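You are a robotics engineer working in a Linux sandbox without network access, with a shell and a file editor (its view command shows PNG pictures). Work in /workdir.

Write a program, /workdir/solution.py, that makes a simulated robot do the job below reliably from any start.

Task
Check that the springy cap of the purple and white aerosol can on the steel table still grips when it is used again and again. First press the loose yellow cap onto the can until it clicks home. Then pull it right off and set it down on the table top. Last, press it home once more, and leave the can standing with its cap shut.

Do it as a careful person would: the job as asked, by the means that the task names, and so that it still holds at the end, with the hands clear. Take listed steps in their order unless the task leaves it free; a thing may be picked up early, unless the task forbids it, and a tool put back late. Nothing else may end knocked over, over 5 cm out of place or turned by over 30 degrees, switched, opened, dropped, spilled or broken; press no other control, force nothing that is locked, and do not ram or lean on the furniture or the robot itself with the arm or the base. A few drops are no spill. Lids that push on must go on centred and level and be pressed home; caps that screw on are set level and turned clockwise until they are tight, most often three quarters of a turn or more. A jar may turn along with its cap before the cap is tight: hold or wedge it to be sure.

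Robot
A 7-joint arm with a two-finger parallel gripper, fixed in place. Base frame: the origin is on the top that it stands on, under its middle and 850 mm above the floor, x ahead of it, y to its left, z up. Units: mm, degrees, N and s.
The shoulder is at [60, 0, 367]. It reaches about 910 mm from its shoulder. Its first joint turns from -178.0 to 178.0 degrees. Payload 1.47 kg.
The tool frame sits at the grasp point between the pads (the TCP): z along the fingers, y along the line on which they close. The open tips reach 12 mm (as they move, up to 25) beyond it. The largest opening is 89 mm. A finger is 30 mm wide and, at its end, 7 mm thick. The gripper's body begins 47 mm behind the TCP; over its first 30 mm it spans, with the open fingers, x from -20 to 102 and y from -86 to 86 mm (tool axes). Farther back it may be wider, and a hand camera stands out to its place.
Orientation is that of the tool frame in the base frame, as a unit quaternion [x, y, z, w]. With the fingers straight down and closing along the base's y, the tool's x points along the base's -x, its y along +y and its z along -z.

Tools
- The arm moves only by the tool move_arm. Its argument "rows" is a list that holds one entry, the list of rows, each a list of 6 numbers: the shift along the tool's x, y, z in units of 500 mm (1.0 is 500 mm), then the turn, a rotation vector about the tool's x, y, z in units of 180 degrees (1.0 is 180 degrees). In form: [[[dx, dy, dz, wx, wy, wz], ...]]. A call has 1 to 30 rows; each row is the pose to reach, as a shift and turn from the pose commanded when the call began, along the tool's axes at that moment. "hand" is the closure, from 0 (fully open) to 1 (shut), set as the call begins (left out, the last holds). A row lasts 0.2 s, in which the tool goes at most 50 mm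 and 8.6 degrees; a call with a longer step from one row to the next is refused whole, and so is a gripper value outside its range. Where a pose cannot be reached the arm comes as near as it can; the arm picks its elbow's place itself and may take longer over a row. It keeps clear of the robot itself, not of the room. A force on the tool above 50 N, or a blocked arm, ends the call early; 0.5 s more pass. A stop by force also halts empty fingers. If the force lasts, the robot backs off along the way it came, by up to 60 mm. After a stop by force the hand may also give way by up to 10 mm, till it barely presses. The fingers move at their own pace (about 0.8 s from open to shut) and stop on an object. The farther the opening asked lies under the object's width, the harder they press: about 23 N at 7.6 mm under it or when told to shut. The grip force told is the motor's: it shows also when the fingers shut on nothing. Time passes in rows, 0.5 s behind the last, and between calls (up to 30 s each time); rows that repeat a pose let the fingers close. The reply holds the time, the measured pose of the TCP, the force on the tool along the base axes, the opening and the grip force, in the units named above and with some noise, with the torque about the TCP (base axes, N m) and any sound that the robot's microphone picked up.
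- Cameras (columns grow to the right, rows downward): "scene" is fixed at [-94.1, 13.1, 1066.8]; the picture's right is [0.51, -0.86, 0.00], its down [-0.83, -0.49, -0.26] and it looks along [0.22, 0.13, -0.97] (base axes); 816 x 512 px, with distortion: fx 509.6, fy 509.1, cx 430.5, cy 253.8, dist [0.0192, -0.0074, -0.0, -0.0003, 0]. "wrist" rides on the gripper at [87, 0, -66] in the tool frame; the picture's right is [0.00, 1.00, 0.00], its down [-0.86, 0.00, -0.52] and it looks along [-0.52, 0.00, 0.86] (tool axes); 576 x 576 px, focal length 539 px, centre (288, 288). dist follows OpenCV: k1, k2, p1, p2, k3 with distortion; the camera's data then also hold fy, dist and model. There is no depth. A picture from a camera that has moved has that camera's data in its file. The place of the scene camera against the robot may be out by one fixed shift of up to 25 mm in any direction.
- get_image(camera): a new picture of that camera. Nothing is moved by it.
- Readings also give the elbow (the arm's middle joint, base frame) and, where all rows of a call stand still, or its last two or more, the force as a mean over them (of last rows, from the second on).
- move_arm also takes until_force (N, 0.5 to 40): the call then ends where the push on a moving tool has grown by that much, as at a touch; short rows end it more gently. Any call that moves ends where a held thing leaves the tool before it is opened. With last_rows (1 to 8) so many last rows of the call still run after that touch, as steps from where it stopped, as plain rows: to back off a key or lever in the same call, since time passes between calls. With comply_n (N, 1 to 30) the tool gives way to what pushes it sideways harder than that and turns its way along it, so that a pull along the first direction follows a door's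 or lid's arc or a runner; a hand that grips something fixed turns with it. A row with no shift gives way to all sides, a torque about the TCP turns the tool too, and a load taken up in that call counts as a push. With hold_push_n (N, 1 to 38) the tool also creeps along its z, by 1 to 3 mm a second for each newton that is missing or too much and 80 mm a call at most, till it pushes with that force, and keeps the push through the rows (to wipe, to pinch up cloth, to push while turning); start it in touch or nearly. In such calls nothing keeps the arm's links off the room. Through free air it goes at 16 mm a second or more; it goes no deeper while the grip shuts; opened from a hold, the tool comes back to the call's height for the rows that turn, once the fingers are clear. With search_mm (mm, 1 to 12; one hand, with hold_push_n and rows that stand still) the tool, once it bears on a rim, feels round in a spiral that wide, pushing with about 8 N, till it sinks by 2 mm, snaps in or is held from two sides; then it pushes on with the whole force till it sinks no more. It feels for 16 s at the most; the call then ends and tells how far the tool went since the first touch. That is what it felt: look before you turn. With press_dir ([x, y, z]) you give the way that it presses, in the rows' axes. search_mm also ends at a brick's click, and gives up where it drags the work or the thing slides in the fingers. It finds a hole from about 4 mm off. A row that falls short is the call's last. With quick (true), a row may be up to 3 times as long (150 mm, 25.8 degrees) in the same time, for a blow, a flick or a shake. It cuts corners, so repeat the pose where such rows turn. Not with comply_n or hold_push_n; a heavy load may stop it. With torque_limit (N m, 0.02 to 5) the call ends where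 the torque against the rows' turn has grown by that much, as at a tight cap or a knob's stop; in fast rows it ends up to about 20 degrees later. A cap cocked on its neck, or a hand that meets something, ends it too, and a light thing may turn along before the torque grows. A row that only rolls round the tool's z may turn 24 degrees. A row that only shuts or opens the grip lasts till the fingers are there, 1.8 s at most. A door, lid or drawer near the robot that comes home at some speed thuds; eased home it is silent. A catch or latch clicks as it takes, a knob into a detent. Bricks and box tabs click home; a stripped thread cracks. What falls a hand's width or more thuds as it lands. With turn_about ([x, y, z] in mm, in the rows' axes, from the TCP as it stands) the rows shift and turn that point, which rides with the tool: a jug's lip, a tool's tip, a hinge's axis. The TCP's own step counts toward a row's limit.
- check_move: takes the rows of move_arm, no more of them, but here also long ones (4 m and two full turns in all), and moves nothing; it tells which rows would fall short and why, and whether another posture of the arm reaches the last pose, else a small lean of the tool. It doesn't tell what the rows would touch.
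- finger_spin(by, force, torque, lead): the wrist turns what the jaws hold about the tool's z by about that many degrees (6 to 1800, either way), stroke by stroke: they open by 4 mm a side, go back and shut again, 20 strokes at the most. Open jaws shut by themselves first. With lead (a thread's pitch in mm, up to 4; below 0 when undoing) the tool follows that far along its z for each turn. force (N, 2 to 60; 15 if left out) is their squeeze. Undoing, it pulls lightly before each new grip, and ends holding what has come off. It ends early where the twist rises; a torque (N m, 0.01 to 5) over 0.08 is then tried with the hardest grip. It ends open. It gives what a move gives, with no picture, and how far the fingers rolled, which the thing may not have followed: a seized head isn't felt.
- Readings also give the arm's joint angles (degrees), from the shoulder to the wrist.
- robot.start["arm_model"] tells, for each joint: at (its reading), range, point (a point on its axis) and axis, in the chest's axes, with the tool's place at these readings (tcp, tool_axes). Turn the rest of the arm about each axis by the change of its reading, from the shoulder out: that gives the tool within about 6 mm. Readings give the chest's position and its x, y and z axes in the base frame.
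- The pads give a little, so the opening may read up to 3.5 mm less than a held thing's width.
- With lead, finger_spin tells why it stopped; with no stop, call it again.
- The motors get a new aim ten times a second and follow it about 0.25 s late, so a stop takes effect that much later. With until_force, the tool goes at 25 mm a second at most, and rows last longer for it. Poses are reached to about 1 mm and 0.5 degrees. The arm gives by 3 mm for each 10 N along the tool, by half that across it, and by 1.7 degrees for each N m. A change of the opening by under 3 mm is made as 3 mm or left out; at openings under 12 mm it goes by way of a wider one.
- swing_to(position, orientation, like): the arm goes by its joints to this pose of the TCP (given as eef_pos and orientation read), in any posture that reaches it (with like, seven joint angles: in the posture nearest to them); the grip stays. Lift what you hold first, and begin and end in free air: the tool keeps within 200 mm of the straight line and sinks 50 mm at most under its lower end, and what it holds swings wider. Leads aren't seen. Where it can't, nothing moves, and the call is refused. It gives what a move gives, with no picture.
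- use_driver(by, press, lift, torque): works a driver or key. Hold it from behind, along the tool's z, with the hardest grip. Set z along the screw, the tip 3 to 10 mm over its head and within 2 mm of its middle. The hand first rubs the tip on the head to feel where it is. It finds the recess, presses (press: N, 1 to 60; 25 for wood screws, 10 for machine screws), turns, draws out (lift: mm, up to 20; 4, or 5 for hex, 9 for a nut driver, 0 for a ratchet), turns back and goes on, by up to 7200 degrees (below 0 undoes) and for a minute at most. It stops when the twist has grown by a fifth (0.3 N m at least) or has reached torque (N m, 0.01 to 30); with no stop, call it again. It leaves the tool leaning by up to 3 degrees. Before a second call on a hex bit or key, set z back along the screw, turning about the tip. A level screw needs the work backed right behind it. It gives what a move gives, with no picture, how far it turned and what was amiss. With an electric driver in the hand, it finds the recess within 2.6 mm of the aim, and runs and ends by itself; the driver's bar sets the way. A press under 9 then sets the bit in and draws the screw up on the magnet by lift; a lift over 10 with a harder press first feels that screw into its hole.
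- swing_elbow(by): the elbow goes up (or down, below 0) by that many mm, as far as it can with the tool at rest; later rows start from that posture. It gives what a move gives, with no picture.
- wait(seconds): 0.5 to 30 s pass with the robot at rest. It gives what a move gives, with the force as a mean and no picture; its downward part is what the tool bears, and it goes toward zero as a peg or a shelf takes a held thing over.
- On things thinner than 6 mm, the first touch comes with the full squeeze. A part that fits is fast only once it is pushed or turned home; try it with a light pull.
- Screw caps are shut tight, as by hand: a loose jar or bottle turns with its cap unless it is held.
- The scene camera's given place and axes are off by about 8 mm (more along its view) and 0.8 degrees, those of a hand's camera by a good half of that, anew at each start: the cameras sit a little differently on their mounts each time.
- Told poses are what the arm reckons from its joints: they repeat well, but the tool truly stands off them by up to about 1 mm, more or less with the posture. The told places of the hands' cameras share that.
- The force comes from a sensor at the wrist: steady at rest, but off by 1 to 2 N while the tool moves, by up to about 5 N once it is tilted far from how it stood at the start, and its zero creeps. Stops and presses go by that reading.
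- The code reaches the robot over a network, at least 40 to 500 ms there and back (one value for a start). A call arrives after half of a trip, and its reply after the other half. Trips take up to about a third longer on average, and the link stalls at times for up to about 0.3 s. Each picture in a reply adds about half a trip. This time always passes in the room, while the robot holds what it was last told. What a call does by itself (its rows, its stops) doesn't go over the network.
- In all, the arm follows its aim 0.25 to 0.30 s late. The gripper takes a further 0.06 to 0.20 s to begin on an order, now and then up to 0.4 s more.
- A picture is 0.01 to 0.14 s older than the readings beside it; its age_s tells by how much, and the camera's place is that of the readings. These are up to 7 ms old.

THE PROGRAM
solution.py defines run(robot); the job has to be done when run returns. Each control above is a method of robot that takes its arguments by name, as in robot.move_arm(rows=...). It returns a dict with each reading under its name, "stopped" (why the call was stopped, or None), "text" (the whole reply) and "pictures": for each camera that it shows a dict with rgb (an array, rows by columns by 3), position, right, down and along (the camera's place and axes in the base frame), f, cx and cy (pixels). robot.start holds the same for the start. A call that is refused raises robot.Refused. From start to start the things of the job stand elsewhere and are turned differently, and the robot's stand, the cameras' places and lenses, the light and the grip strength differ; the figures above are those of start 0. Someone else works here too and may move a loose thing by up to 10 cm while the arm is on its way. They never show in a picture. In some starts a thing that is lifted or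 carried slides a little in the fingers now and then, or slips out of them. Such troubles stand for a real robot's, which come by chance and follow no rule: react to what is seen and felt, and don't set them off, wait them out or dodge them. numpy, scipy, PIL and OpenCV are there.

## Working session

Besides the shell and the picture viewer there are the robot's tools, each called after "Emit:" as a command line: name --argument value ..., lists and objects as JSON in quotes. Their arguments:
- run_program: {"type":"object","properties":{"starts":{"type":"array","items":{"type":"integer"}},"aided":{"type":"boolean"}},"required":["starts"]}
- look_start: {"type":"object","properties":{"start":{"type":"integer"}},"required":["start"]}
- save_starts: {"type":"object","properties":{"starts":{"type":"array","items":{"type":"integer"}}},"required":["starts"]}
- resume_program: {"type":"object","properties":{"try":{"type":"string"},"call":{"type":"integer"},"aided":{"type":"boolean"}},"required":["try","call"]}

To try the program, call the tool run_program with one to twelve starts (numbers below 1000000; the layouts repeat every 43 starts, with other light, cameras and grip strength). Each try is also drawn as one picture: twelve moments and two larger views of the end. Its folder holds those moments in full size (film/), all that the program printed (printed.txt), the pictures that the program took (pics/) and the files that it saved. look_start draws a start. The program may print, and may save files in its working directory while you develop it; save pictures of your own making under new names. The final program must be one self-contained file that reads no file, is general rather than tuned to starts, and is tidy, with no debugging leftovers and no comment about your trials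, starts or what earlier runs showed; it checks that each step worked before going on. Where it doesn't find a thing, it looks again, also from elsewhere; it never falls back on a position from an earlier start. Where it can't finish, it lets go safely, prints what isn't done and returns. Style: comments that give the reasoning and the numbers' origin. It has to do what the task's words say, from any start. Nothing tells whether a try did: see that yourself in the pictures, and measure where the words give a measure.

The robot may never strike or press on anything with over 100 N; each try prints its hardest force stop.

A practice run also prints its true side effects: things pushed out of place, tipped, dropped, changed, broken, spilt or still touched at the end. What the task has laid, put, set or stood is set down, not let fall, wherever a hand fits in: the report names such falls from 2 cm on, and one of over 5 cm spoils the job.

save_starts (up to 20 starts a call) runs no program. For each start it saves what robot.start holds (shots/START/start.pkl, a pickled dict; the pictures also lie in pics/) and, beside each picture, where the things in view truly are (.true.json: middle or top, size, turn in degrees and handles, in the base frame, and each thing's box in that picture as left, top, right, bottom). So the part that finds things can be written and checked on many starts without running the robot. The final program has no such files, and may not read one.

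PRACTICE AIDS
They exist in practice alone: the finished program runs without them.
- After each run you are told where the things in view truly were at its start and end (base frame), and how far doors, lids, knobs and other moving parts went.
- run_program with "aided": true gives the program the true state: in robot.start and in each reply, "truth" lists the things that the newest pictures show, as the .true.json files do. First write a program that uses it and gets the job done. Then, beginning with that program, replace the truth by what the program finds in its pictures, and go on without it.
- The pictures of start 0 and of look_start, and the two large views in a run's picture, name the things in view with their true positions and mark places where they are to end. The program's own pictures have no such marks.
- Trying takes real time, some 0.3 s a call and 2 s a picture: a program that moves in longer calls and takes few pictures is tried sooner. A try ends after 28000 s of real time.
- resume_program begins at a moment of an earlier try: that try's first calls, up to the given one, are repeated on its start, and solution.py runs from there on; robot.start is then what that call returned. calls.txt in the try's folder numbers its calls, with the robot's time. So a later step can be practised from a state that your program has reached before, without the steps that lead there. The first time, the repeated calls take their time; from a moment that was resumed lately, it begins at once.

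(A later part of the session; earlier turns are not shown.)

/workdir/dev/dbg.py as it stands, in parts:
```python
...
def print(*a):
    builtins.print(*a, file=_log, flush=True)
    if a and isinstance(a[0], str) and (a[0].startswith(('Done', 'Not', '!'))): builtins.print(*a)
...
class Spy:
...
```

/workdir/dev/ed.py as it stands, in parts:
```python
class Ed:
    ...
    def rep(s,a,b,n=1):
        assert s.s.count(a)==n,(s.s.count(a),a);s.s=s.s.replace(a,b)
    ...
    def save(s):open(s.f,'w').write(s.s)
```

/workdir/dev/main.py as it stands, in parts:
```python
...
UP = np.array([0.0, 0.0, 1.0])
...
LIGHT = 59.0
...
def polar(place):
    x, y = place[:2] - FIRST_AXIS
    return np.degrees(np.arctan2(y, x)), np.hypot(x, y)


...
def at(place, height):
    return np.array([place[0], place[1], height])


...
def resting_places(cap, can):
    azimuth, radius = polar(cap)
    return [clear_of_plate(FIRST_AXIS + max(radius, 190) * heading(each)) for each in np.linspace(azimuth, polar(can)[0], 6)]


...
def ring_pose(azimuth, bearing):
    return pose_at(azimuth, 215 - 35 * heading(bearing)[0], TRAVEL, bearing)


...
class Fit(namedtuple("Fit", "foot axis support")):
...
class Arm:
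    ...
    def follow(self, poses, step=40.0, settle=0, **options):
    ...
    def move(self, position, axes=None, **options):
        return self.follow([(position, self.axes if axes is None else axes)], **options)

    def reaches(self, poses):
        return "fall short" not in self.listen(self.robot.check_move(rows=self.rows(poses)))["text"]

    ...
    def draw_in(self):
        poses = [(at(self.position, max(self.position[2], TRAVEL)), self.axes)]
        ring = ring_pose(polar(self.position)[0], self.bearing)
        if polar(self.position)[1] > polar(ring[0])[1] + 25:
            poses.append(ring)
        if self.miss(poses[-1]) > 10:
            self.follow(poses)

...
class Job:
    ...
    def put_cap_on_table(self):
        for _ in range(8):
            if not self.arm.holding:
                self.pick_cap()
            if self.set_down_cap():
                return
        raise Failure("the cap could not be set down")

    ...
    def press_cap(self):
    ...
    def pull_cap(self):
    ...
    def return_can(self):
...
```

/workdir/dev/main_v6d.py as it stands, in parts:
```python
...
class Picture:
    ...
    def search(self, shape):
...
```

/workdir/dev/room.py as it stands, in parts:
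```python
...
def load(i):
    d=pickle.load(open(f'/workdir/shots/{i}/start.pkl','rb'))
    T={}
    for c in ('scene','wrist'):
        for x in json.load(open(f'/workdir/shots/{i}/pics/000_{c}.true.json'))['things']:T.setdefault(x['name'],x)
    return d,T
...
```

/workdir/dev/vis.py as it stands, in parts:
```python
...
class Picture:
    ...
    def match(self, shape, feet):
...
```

View /workdir/runs/079_start44/film.png

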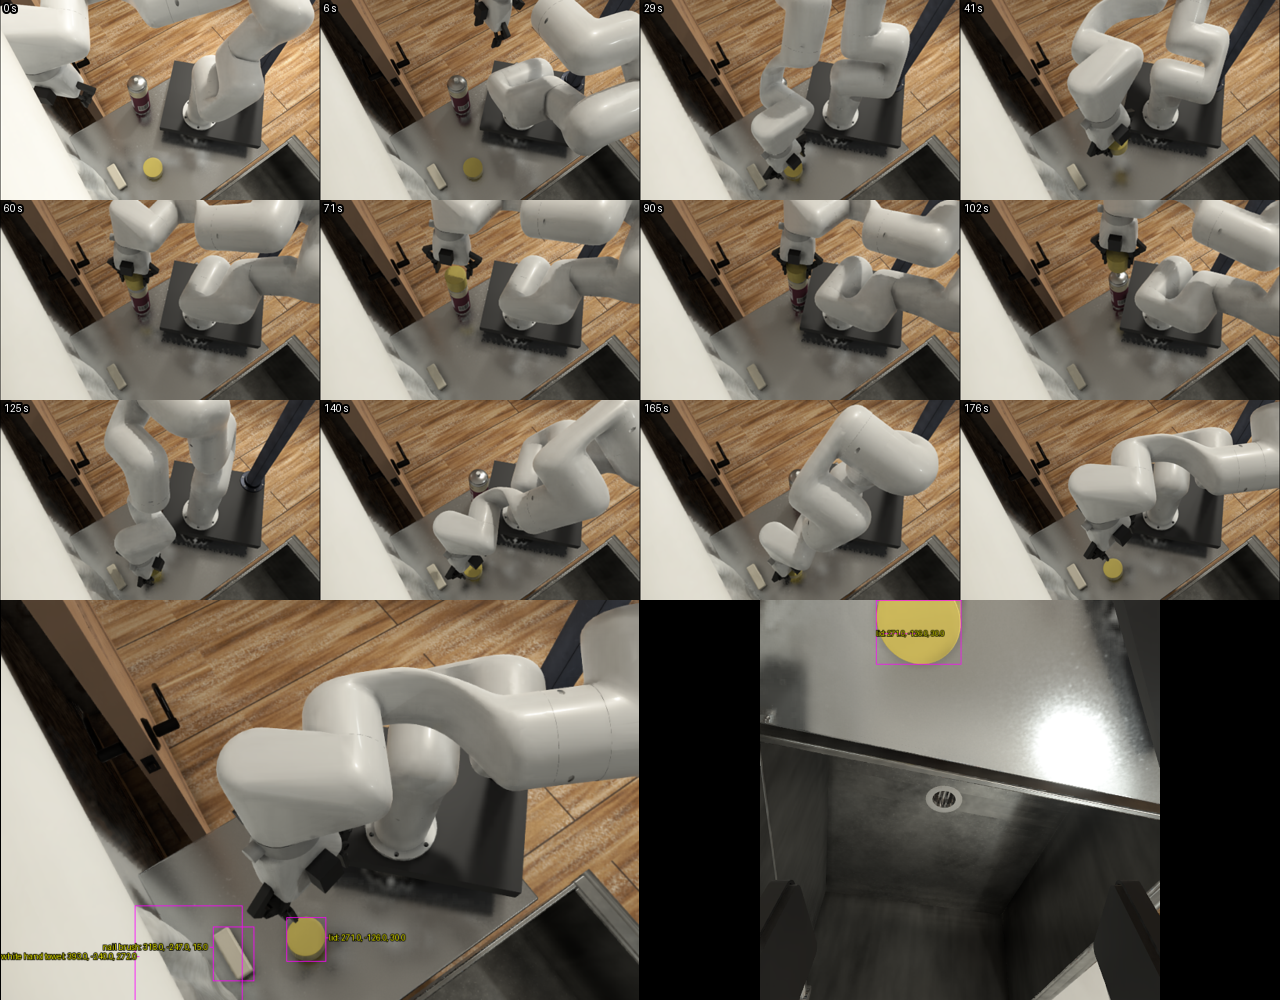

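```bash
cd /workdir/dev; cat > flip.py <<'E'
import glob,re,sys
for run in sorted(glob.glob('/workdir/runs/0[5-9]*')):
    f=glob.glob(run+'/log.txt') or glob.glob(run+'/printed.txt')
    if not f: continue
    prev=None;t0=None;out=[]
    for l in open(f[0]):
        m=re.match(r'(\d+) t(\d+) (\S*) \[(.*?)\] F',l)
        if not m: continue
        n,t,w,p=m.groups();t=int(t)
        j=re.search(r'g \S+ \[([-\d ]+)\]',l)
        if j:
            j=[int(x) for x in j.group(1).split()]
            if (j[1]>5 or abs(j[2])>70) and int(n)>4 and len(out)<2: out.append('%s %s %s'%(n,p,j))
    if out: print(run.split('/')[-1],out)
E
python3 flip.py | cut -c1-250 | tail -40; sed -n 1,40p ../runs/079_start44/log.txt | cut -c1-200
```

```text
079_start44 ['73  271.  -125.8  269.6 [91, 57, -139, 159, 44, 82, 44]', '80  244.2 -109.4  320.2 [95, 64, -150, 157, 36, 92, 46]']
1 find PIC scene [('aer', [36.0, -226.0, 115.0], 0), ('lid', [269.0, -127.0, 30.0], 0)]
2 t3 find/draw_in [ 147.3 -210.6  319.4] F [ 0.  -0.3 -0.1] w 88.7 g 0.1   
3 t5 find/swing_to [ -96.2 -148.3  319.9] F [ 0.  -0.2 -0.1] w 88.7 g 0.1 [-146  -54   -2  159   10   77   76]  
4 find/note PIC wrist [('aer', [36.0, -226.0, 115.0], 0)]
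     can [  33.5 -229.2   -2.1] [ 0.4 -0.1] sup [0.9 1.  0.8 0.7 1.  0.9 0.3 0.1]
     seated None
     cap 0.00 None
5 find PIC scene [('aer', [36.0, -226.0, 115.0], 0)]
6 t8 find/swing_to [ 139.5 -199.9  319.5] F [-0.1 -0.3 -0.1] w 88.7 g 0.1 [-90 -54   8 159  18  79  68]  
7 find/note PIC wrist [('aer', [36.0, -226.0, 115.0], 0), ('lid', [269.0, -127.0, 30.0], 0)]
     can None
     cap 1.01 [ 272.3 -129.7   -3.4] [-0.  0.] sup [0.3 0.4 1.  0.7]
8 t11 press_cap/pick_cap/grasp_cap/go_over/swing_to [  33.7 -122.1  479.8] F [-0.1 -0.2  0. ] w 88.7 g 0.0 [-99 -55  -2 131  -1 116   2]  
9 t13 press_cap/pick_cap/grasp_cap/go_over/swing_to [  34.3 -122.2  694.8] F [-0.2  0.3 -0.3] w 88.7 g 0.1 [-97 -26  -2  71   0 148   3]  
10 t16 press_cap/pick_cap/grasp_cap/go_over/swing_to [184.9   0.1 694.8] F [-0.1  0.2 -0.1] w 88.7 g 0.0 [  0 -26   0  71   0 148   0]  
11 t18 press_cap/pick_cap/grasp_cap/go_over/swing_to [185.2   0.3 479.8] F [ 0.1  0.1 -0.1] w 88.7 g 0.0 [  0 -55   0 131   0 116   0]  
12 t21 press_cap/pick_cap/grasp_cap/go_over/swing_to [ 243.1 -111.7  319.6] F [ 0.  -0.3  0.2] w 88.7 g 0.0 [ -6 -63 -30 159 -15  78 103]  
14 t23 press_cap/pick_cap/grasp_cap/go_over [ 272.8 -129.9  269.9] F [ 0.2 -0.2  0.3] w 88.7 g 0.0 [ -3 -51 -37 162 -18  64 101]  
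15 t29 press_cap/pick_cap/grasp_cap [ 272.8 -130.6  140.8] F [ 0.  -0.2  0.1] w 88.7 g 0.0   
16 press_cap/pick_cap/grasp_cap/note PIC wrist [('aer', [36.0, -226.0, 115.0], 0), ('lid', [269.0, -127.0, 30.0], 0)]
     can None
     cap 0.97 [ 271.3 -126.1   -1.7] [-0.   0.1] sup [0.2 0.8 1.  1. ]
17 t31 press_cap/pick_cap/grasp_cap [ 271.  -126.1   94.4] F [ 0.2 -0.5 -0.5] w 88.7 g 0.1   
18 t34 press_cap/pick_cap/grasp_cap [ 271.8 -126.    33.7] F [-0.  -0.1 -0. ] w 88.7 g 0.0   
19 t36 press_cap/pick_cap/grasp_cap/grip [ 271.7 -126.1   34.1] F [-0.3  0.2  2.3] w 60.8 g 7.9   
20 t38 press_cap/pick_cap/grasp_cap [ 270.6 -126.2   77.1] F [-0.2 -0.2  0. ] w 60.8 g 6.3   
21 t41 press_cap/go_over/draw_in [ 245.  -111.3  319.8] F [ 0.1  0.  -0.2] w 60.8 g 6.2 [ -6 -63 -30 159 -14  78 104]  
22 t44 press_cap/go_over/swing_to [185.3  -0.  480.1] F [ 0.1  0.3 -0.1] w 60.5 g 5.2 [  0 -55   0 131   0 116   0]  
23 t46 press_cap/go_over/swing_to [185.   -0.5 694.8] F [-0.1  0.3 -0.2] w 60.5 g 5.3 [  0 -26   0  71   0 148   0]  
24 t49 press_cap/go_over/swing_to [  33.7 -121.7  695. ] F [-0.1  0.1  0. ] w 60.5 g 5.3 [-98 -26  -2  71   0 148   2]  
25 t51 press_cap/go_over/swing_to [  34.3 -122.1  479.8] F [-0.2  0.   0. ] w 60.5 g 4.2 [-98 -56  -2 131  -1 116   2]  
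26 t53 press_cap/go_over/swing_to [  35.3 -210.3  320. ] F [-0.3 -0.2 -0.2] w 59.9 g 5.3 [-110  -54    0  159   12   78   69]  
28 t55 press_cap/go_over [  18.8 -228.9  305.6] F [-0.3 -0.4 -0.2] w 60.5 g 4.8 [-110  -47   -1  158   11   73   68]  
29 press_cap/line_up PIC wrist [('aer', [36.0, -226.0, 115.0], 0), ('lid', [15.0, -229.0, 297.0], 5)]
     held [  17.2 -229.9  269.1] [-4.5  0.2] sup [1. 1. 0. 1.]
     can [  37.1 -228.     0.2] [0.1 0.1] sup [0.4 0.4 0.8 0.9 0.7 1.  0.  0.9]
     diff [-20.1  -2.4  69. ]
30 t57 press_cap/line_up [  41.8 -226.7  304.9] F [-0.1  0.1  0.4] w 60.5 g 5.2   
31 press_cap/line_up PIC wrist [('aer', [36.0, -226.0, 115.0], 0), ('lid', [38.0, -226.0, 297.0], 0)]
     held [  37.3 -227.6  268.7] [-0.1  0.1] sup [1.  0.9 0.1 1. ]
```

```bash
cd /workdir/dev; sed -n 66,76p ../runs/079_start44/calls.txt | cut -c1-200; cat > x7.py <<'E'

def run(robot):
    r = Spy(robot); arm = Arm(r)
    def J(tag): print(tag, arm.position, np.round(arm.state['joint angles']), arm.state['elbow'])
    J('start')
    for z in (170, 200, 230, 260, 290, 320, 260, 200, 140, 100, 140, 200, 270):
        arm.move(at(arm.position, z)); J(z)
E
cat main.py dbg.py x7.py > ../solution.py
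```

```text
66 115.6 s get_image
67 124.7 s move_arm
68 127.3 s move_arm
69 129.1 s move_arm
70 131.3 s move_arm
71 131.5 s get_image
72 132.3 s check_move
73 134.6 s move_arm
74 140.5 s move_arm
75 140.6 s get_image
76 142.8 s move_arm
```

Emit:
resume_program --try "runs/079_start44" --call 70 --aided true

```text
start 44: the program ran to its end; ended at 144 s after 13 calls; force stops 0; side effects: tile foam can was pushed out of place; picture: runs/080_start44/film.png
truly, at the start (base frame, mm): aerosol can middle [36.0, -226.0, 115.0], turned 9.0 degrees; steel side table top [153.0, -87.0, 0.0], turned -135.0 degrees; white hand towel middle [393.0, -240.0, 272.0], its own corners [[457.0, -175.0, 73.0], [332.0, -312.0, 75.0], [331.0, -316.0, 106.0], [464.0, -182.0, 107.0]], 5% lying open; nail brush middle [318.0, -247.0, 15.0], turned -135.0 degrees; lid middle [269.0, -127.0, 30.0], turned -135.0 degrees; lever of the door to the golf den middle [-42.0, -531.0, 92.0], turned to -0.0 degrees (shut 0.0, open 40.0)
truly, at the end (base frame, mm): steel side table top [153.0, -87.0, 0.0], turned -135.0 degrees; white hand towel middle [393.0, -240.0, 272.0], its own corners [[457.0, -175.0, 73.0], [332.0, -312.0, 75.0], [331.0, -316.0, 106.0], [464.0, -182.0, 107.0]], 5% lying open; lid middle [270.0, -128.0, 30.0], turned -126.0 degrees; nail brush middle [318.0, -247.0, 15.0], turned -135.0 degrees
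truly, parts that move: lever of the door to the golf den turns from 0 (shut) to 40 (open) degrees: -0 at the start, -0 to -0 on the way, -0 at the end; paper roll of the paper towel holder turns from 0 (shut) to 360 (open) degrees: 0 at the start, 0 to 0 on the way, 0 at the end
```

```bash
cd /workdir/dev; grep -v '^[0-9]* t[0-9]' ../runs/080_start44/log.txt | cut -c1-200; ls ../runs/079_start44/ ../runs/079_start44/pics | head -60
```

```text
start [ 270.3 -125.1  140.6] [  88.   29. -117.  166.   53.   48.   24.] [111.9, 119.0, 634.9]
170 [ 270.3 -124.8  170.2] [  91.   37. -124.  165.   50.   58.   25.] [100.9, 155.1, 618.1]
200 [ 270.  -124.4  199.2] [  93.   43. -130.  163.   47.   65.   27.] [89.9, 177.2, 604.0]
230 [ 270.1 -124.4  230.7] [  94.   48. -134.  161.   43.   73.   28.] [85.1, 194.8, 590.9]
260 [ 269.1 -125.4  260. ] [  94.   50. -138.  158.   40.   78.   29.] [80.9, 202.8, 584.0]
290 [ 269.4 -125.   289.2] [  93.   52. -141.  154.   37.   84.   30.] [81.0, 209.1, 578.1]
320 [ 269.4 -125.2  320.9] [  93.   53. -145.  150.   34.   89.   31.] [78.0, 208.9, 578.1]
260 [ 269.6 -124.7  259.6] [  94.   50. -138.  158.   40.   78.   29.] [81.0, 202.2, 584.8]
200 [ 269.7 -123.9  199.6] [  93.   43. -130.  163.   46.   66.   27.] [91.2, 175.9, 605.0]
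140 [ 270.7 -125.1  140.3] [  87.   28. -117.  166.   52.   48.   24.] [112.0, 114.9, 636.9]
100 [ 271.  -125.1  100.4] [  74.   12. -103.  166.   50.   31.   25.] [121.9, 33.0, 656.0]
140 [ 270.8 -125.2  139.3] [  86.   29. -116.  166.   54.   48.   23.] [114.9, 121.0, 634.2]
200 [ 269.6 -125.5  199.9] [  92.   44. -129.  163.   47.   66.   26.] [94.1, 180.0, 601.1]
270 [ 270.4 -125.6  270.3] [  93.   51. -139.  157.   39.   80.   29.] [82.9, 205.0, 581.1]
../runs/079_start44/:
calls.txt
film
film.png
log.txt
piclog.json
pics
printed.txt
solution.py

../runs/079_start44/pics:
000_scene.json
000_scene.png
000_wrist.json
000_wrist.png
001_scene.json
001_scene.png
004_wrist.json
004_wrist.png
005_scene.json
005_scene.png
007_wrist.json
007_wrist.png
019_wrist.json
019_wrist.png
036_wrist.json
036_wrist.png
038_wrist.json
038_wrist.png
041_wrist.json
041_wrist.png
043_wrist.json
043_wrist.png
048_wrist.json
048_wrist.png
071_wrist.json
071_wrist.png
083_wrist.json
083_wrist.png
089_wrist.json
089_wrist.png
095_wrist.json
095_wrist.png
117_wrist.json
117_wrist.png
123_wrist.json
123_wrist.png
```

```bash
cd /workdir/dev; python3 - <<'E'
import pickle,glob,numpy as np
for i in range(46):
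    try: s=pickle.load(open(f'/workdir/shots/{i}/start.pkl','rb'))
    except Exception as e: continue
    print(i,np.round(s['joint angles']).astype(int).tolist(),np.round(s['eef_pos']).astype(int).tolist(),end=' | ' if i%2==0 else '\n')
E
```

```text
0 [61, -28, -30, 119, -14, 86, -145] [392, 131, 452] | 1 [-42, -25, 6, 118, 2, 87, 143] [347, -196, 468]
2 [9, -58, 6, 181, 5, 78, -9] [150, 24, 188] | 3 [41, -40, 7, 144, 5, 76, -135] [238, 214, 370]
4 [-32, -28, 6, 134, 3, 74, 152] [366, -141, 381] | 5 [54, -28, -15, 126, -7, 81, -138] [340, 194, 425]
6 [64, -35, 6, 126, 3, 89, -111] [147, 284, 462] | 7 [52, -24, 6, 122, 2, 81, -122] [237, 312, 435]
8 [-90, -26, 6, 125, 2, 80, 94] [100, -344, 427] | 9 [77, -17, 6, 110, 2, 86, -98] [101, 387, 471]
10 [-59, -22, 4, 124, 2, 78, 125] [276, -293, 416] | 11 [85, -47, -50, 132, -34, 84, -130] [390, 102, 372]
12 [-40, -24, 9, 131, 4, 73, 147] [371, -174, 383] | 13 [-29, -5, -13, 104, -1, 81, 138] [394, -306, 440]
14 [-33, -30, 14, 131, 7, 78, 158] [382, -88, 403] | 15 [-96, -32, 5, 143, 3, 68, 88] [61, -315, 341]
16 [-49, -14, 19, 121, 5, 73, 148] [420, -193, 387] | 17 [76, -44, -45, 133, -30, 83, -135] [383, 89, 378]
18 [-83, -8, 2, 107, 0, 82, 99] [127, -431, 444] | 19 [44, -25, -2, 119, -1, 86, -137] [315, 232, 461]
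20 [81, -62, -50, 128, -43, 99, -136] [392, -3, 396] | 21 [-109, 0, 0, 104, 0, 76, 71] [-98, -453, 408]
22 [57, -53, -30, 128, -24, 100, -146] [320, 11, 465] | 23 [-62, -39, 6, 132, 4, 86, 122] [226, -227, 438]
24 [-34, -25, -8, 119, -4, 86, 139] [308, -242, 463] | 25 [37, -14, 5, 116, 1, 78, -138] [357, 276, 420]
26 [59, -37, 6, 139, 4, 78, -117] [175, 268, 390] | 27 [63, -22, 6, 122, 2, 80, -112] [185, 345, 430]
28 [70, -25, 7, 117, 3, 87, -104] [124, 343, 469] | 29 [-46, -9, 10, 118, 2, 71, 144] [415, -242, 382]
30 [57, -53, -30, 128, -24, 100, -146] [320, 11, 464] | 31 [52, -28, -13, 134, -6, 74, -138] [336, 201, 380]
32 [-104, -31, 5, 128, 3, 82, 80] [19, -320, 428] | 33 [86, -41, -56, 121, -33, 86, -140] [439, 69, 401]
34 [70, -54, -48, 126, -37, 96, -148] [394, -36, 415] | 35 [-51, -26, 5, 135, 2, 71, 133] [305, -245, 367]
36 [77, -48, -44, 123, -31, 95, -139] [389, 46, 440] | 37 [-46, -14, 21, 125, 6, 68, 153] [437, -152, 361]
38 [-80, -13, 4, 110, 1, 84, 103] [160, -398, 456] | 40 [66, -50, -28, 128, -21, 99, -136] [313, 70, 465] | 41 [-126, -2, 2, 104, 0, 78, 56] [-200, -389, 419]
42 [-96, -17, 4, 124, 1, 73, 87] [49, -389, 391] | 43 [100, -13, 7, 117, 2, 76, -73] [-67, 391, 410]
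44 [-74, -22, 6, 127, 2, 75, 110] [200, -337, 400] | 45 [9, -58, 6, 181, 5, 78, -9] [150, 24, 188]
```

```bash
cd /workdir/dev; cat ed.py; python3 - <<'E'
from ed import Ed
e=Ed()
e.rep('''        self.draw_in()
        if right != self.faces_right:
''','''        self.draw_in()
        if self.state["joint angles"][1] > 0:
            now = polar(self.position)[0], self.bearing
            ring = [ring_pose(*each) for each in np.linspace(now, (azimuth, bearing), 10)]
            return self.reaches(ring) and self.follow(ring)
        if right != self.faces_right:
''')
e.save()
E
cat > x7.py <<'E'

def run(robot):
    job = Job(Spy(robot)); arm = job.arm
    arm.holding = True; arm.opening = LIGHT
    job.can = np.array([0.7, -163.]); job.cap = Fit(np.array([271., -126, 0]), UP, None)
    job.rests = resting_places(job.cap.foot, job.can)
    try:
        job.press_cap(); job.pull_cap(); job.put_cap_on_table(); job.press_cap(); job.return_can(); print("Done")
    except Failure as f: print("Not done", f)
    arm.draw_in()
E
cat main.py dbg.py x7.py > ../solution.py
```

```text
class Ed:
    def __init__(s,f='/workdir/dev/main.py'):s.f=f;s.s=open(f).read()
    def rep(s,a,b,n=1):
        assert s.s.count(a)==n,(s.s.count(a),a);s.s=s.s.replace(a,b)
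    def cut(s,a,b,new):
        assert s.s.count(a)==1,(s.s.count(a),a)
        i=s.s.index(a);j=s.s.index(b,i);s.s=s.s[:i]+new+s.s[j:]
    def save(s):open(s.f,'w').write(s.s)
```

Emit:
resume_program --try "runs/079_start44" --call 79 --aided true

```text
start 44: the program ran to its end; ended at 299 s after 89 calls; force stops 0; side effects: tile foam can was pushed out of place; picture: runs/081_start44/film.png
truly, at the start (base frame, mm): aerosol can middle [36.0, -226.0, 115.0], turned 9.0 degrees; steel side table top [153.0, -87.0, 0.0], turned -135.0 degrees; white hand towel middle [393.0, -240.0, 272.0], its own corners [[457.0, -175.0, 73.0], [332.0, -312.0, 75.0], [331.0, -316.0, 106.0], [464.0, -182.0, 107.0]], 5% lying open; nail brush middle [318.0, -247.0, 15.0], turned -135.0 degrees; lid middle [269.0, -127.0, 30.0], turned -135.0 degrees; lever of the door to the golf den middle [-42.0, -531.0, 92.0], turned to -0.0 degrees (shut 0.0, open 40.0)
truly, at the end (base frame, mm): aerosol can middle [0.0, -172.0, 115.0], turned 16.0 degrees; steel side table top [153.0, -87.0, 0.0], turned -135.0 degrees; lid middle [0.0, -172.0, 230.0], turned -80.0 degrees; white hand towel middle [393.0, -240.0, 272.0], its own corners [[457.0, -175.0, 73.0], [332.0, -312.0, 75.0], [331.0, -316.0, 106.0], [464.0, -182.0, 107.0]], 5% lying open; lever of the door to the golf den middle [-42.0, -531.0, 92.0], turned to -0.0 degrees (shut 0.0, open 40.0); nail brush middle [318.0, -247.0, 15.0], turned -135.0 degrees
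truly, parts that move: lever of the door to the golf den turns from 0 (shut) to 40 (open) degrees: -0 at the start, -0 to -0 on the way, -0 at the end
Done
```

```bash
cd /workdir/dev; python3 brief.py 081; grep -E 'go_over|CHECK' ../runs/081_start44/log.txt | cut -c1-190 | head -40
```

```text
081_start44 t 298 pics 12 9:PRESS+ 36:pop@rub3 66:PRESS+ Done
1 t152 press_cap/go_over/draw_in [ 244.4 -109.7  319.8] F [ 0.3 -0.1 -0.5] w 60.5 g 5.8 [  95   64 -150  157   36   92   46]  
3 t155 press_cap/go_over [  -2.  -169.7  320.7] F [-0.1 -0.1 -0.1] w 60.5 g 6.2 [  41   55 -158  155   14   90  -20]  
5 t156 press_cap/go_over [  -4.2 -177.9  305.2] F [ 0.  -0.1 -0.1] w 60.5 g 6.0 [  40   53 -156  157   16   86  -19]  
39 t211 put_cap_on_table/set_down_cap/lower_cap/go_over/draw_in [   1.2 -157.   319.8] F [-0.1 -0.2 -0.3] w 64.8 g 25.5 [  23   68 -158  160   27   97   31]  
41 t216 put_cap_on_table/set_down_cap/lower_cap/go_over [ 234.6 -104.7  319.6] F [-0.1  0.2  0. ] w 64.4 g 16.8 [  72   77 -139  153   42  109   11]  
43 t218 put_cap_on_table/set_down_cap/lower_cap/go_over [ 270.1 -126.2  269.4] F [-0.3  0.  -0.4] w 64.4 g 16.8 [  69   73 -126  154   53  101   12]  
51 t237 press_cap/pick_cap/grasp_cap/go_over [ 272.5 -125.5  270.2] F [-0.1 -0.1 -0.1] w 88.7 g 0.1 [  70   77 -127  156   56  103   30]  
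58 t255 press_cap/go_over/draw_in [ 245.1 -111.   319.9] F [-0.1  0.2  0.2] w 60.8 g 6.6 [  71   78 -140  154   46  109   30]  
60 t258 press_cap/go_over [  -9.2 -186.9  319. ] F [-0.4  0.  -0.2] w 60.8 g 6.5 [  26   57 -156  156   26   90   31]  
62 t259 press_cap/go_over [ -15.2 -166.3  305.9] F [-0.1 -0.3 -0.3] w 60.5 g 6.3 [  26   61 -158  160   25   90   28]  
```

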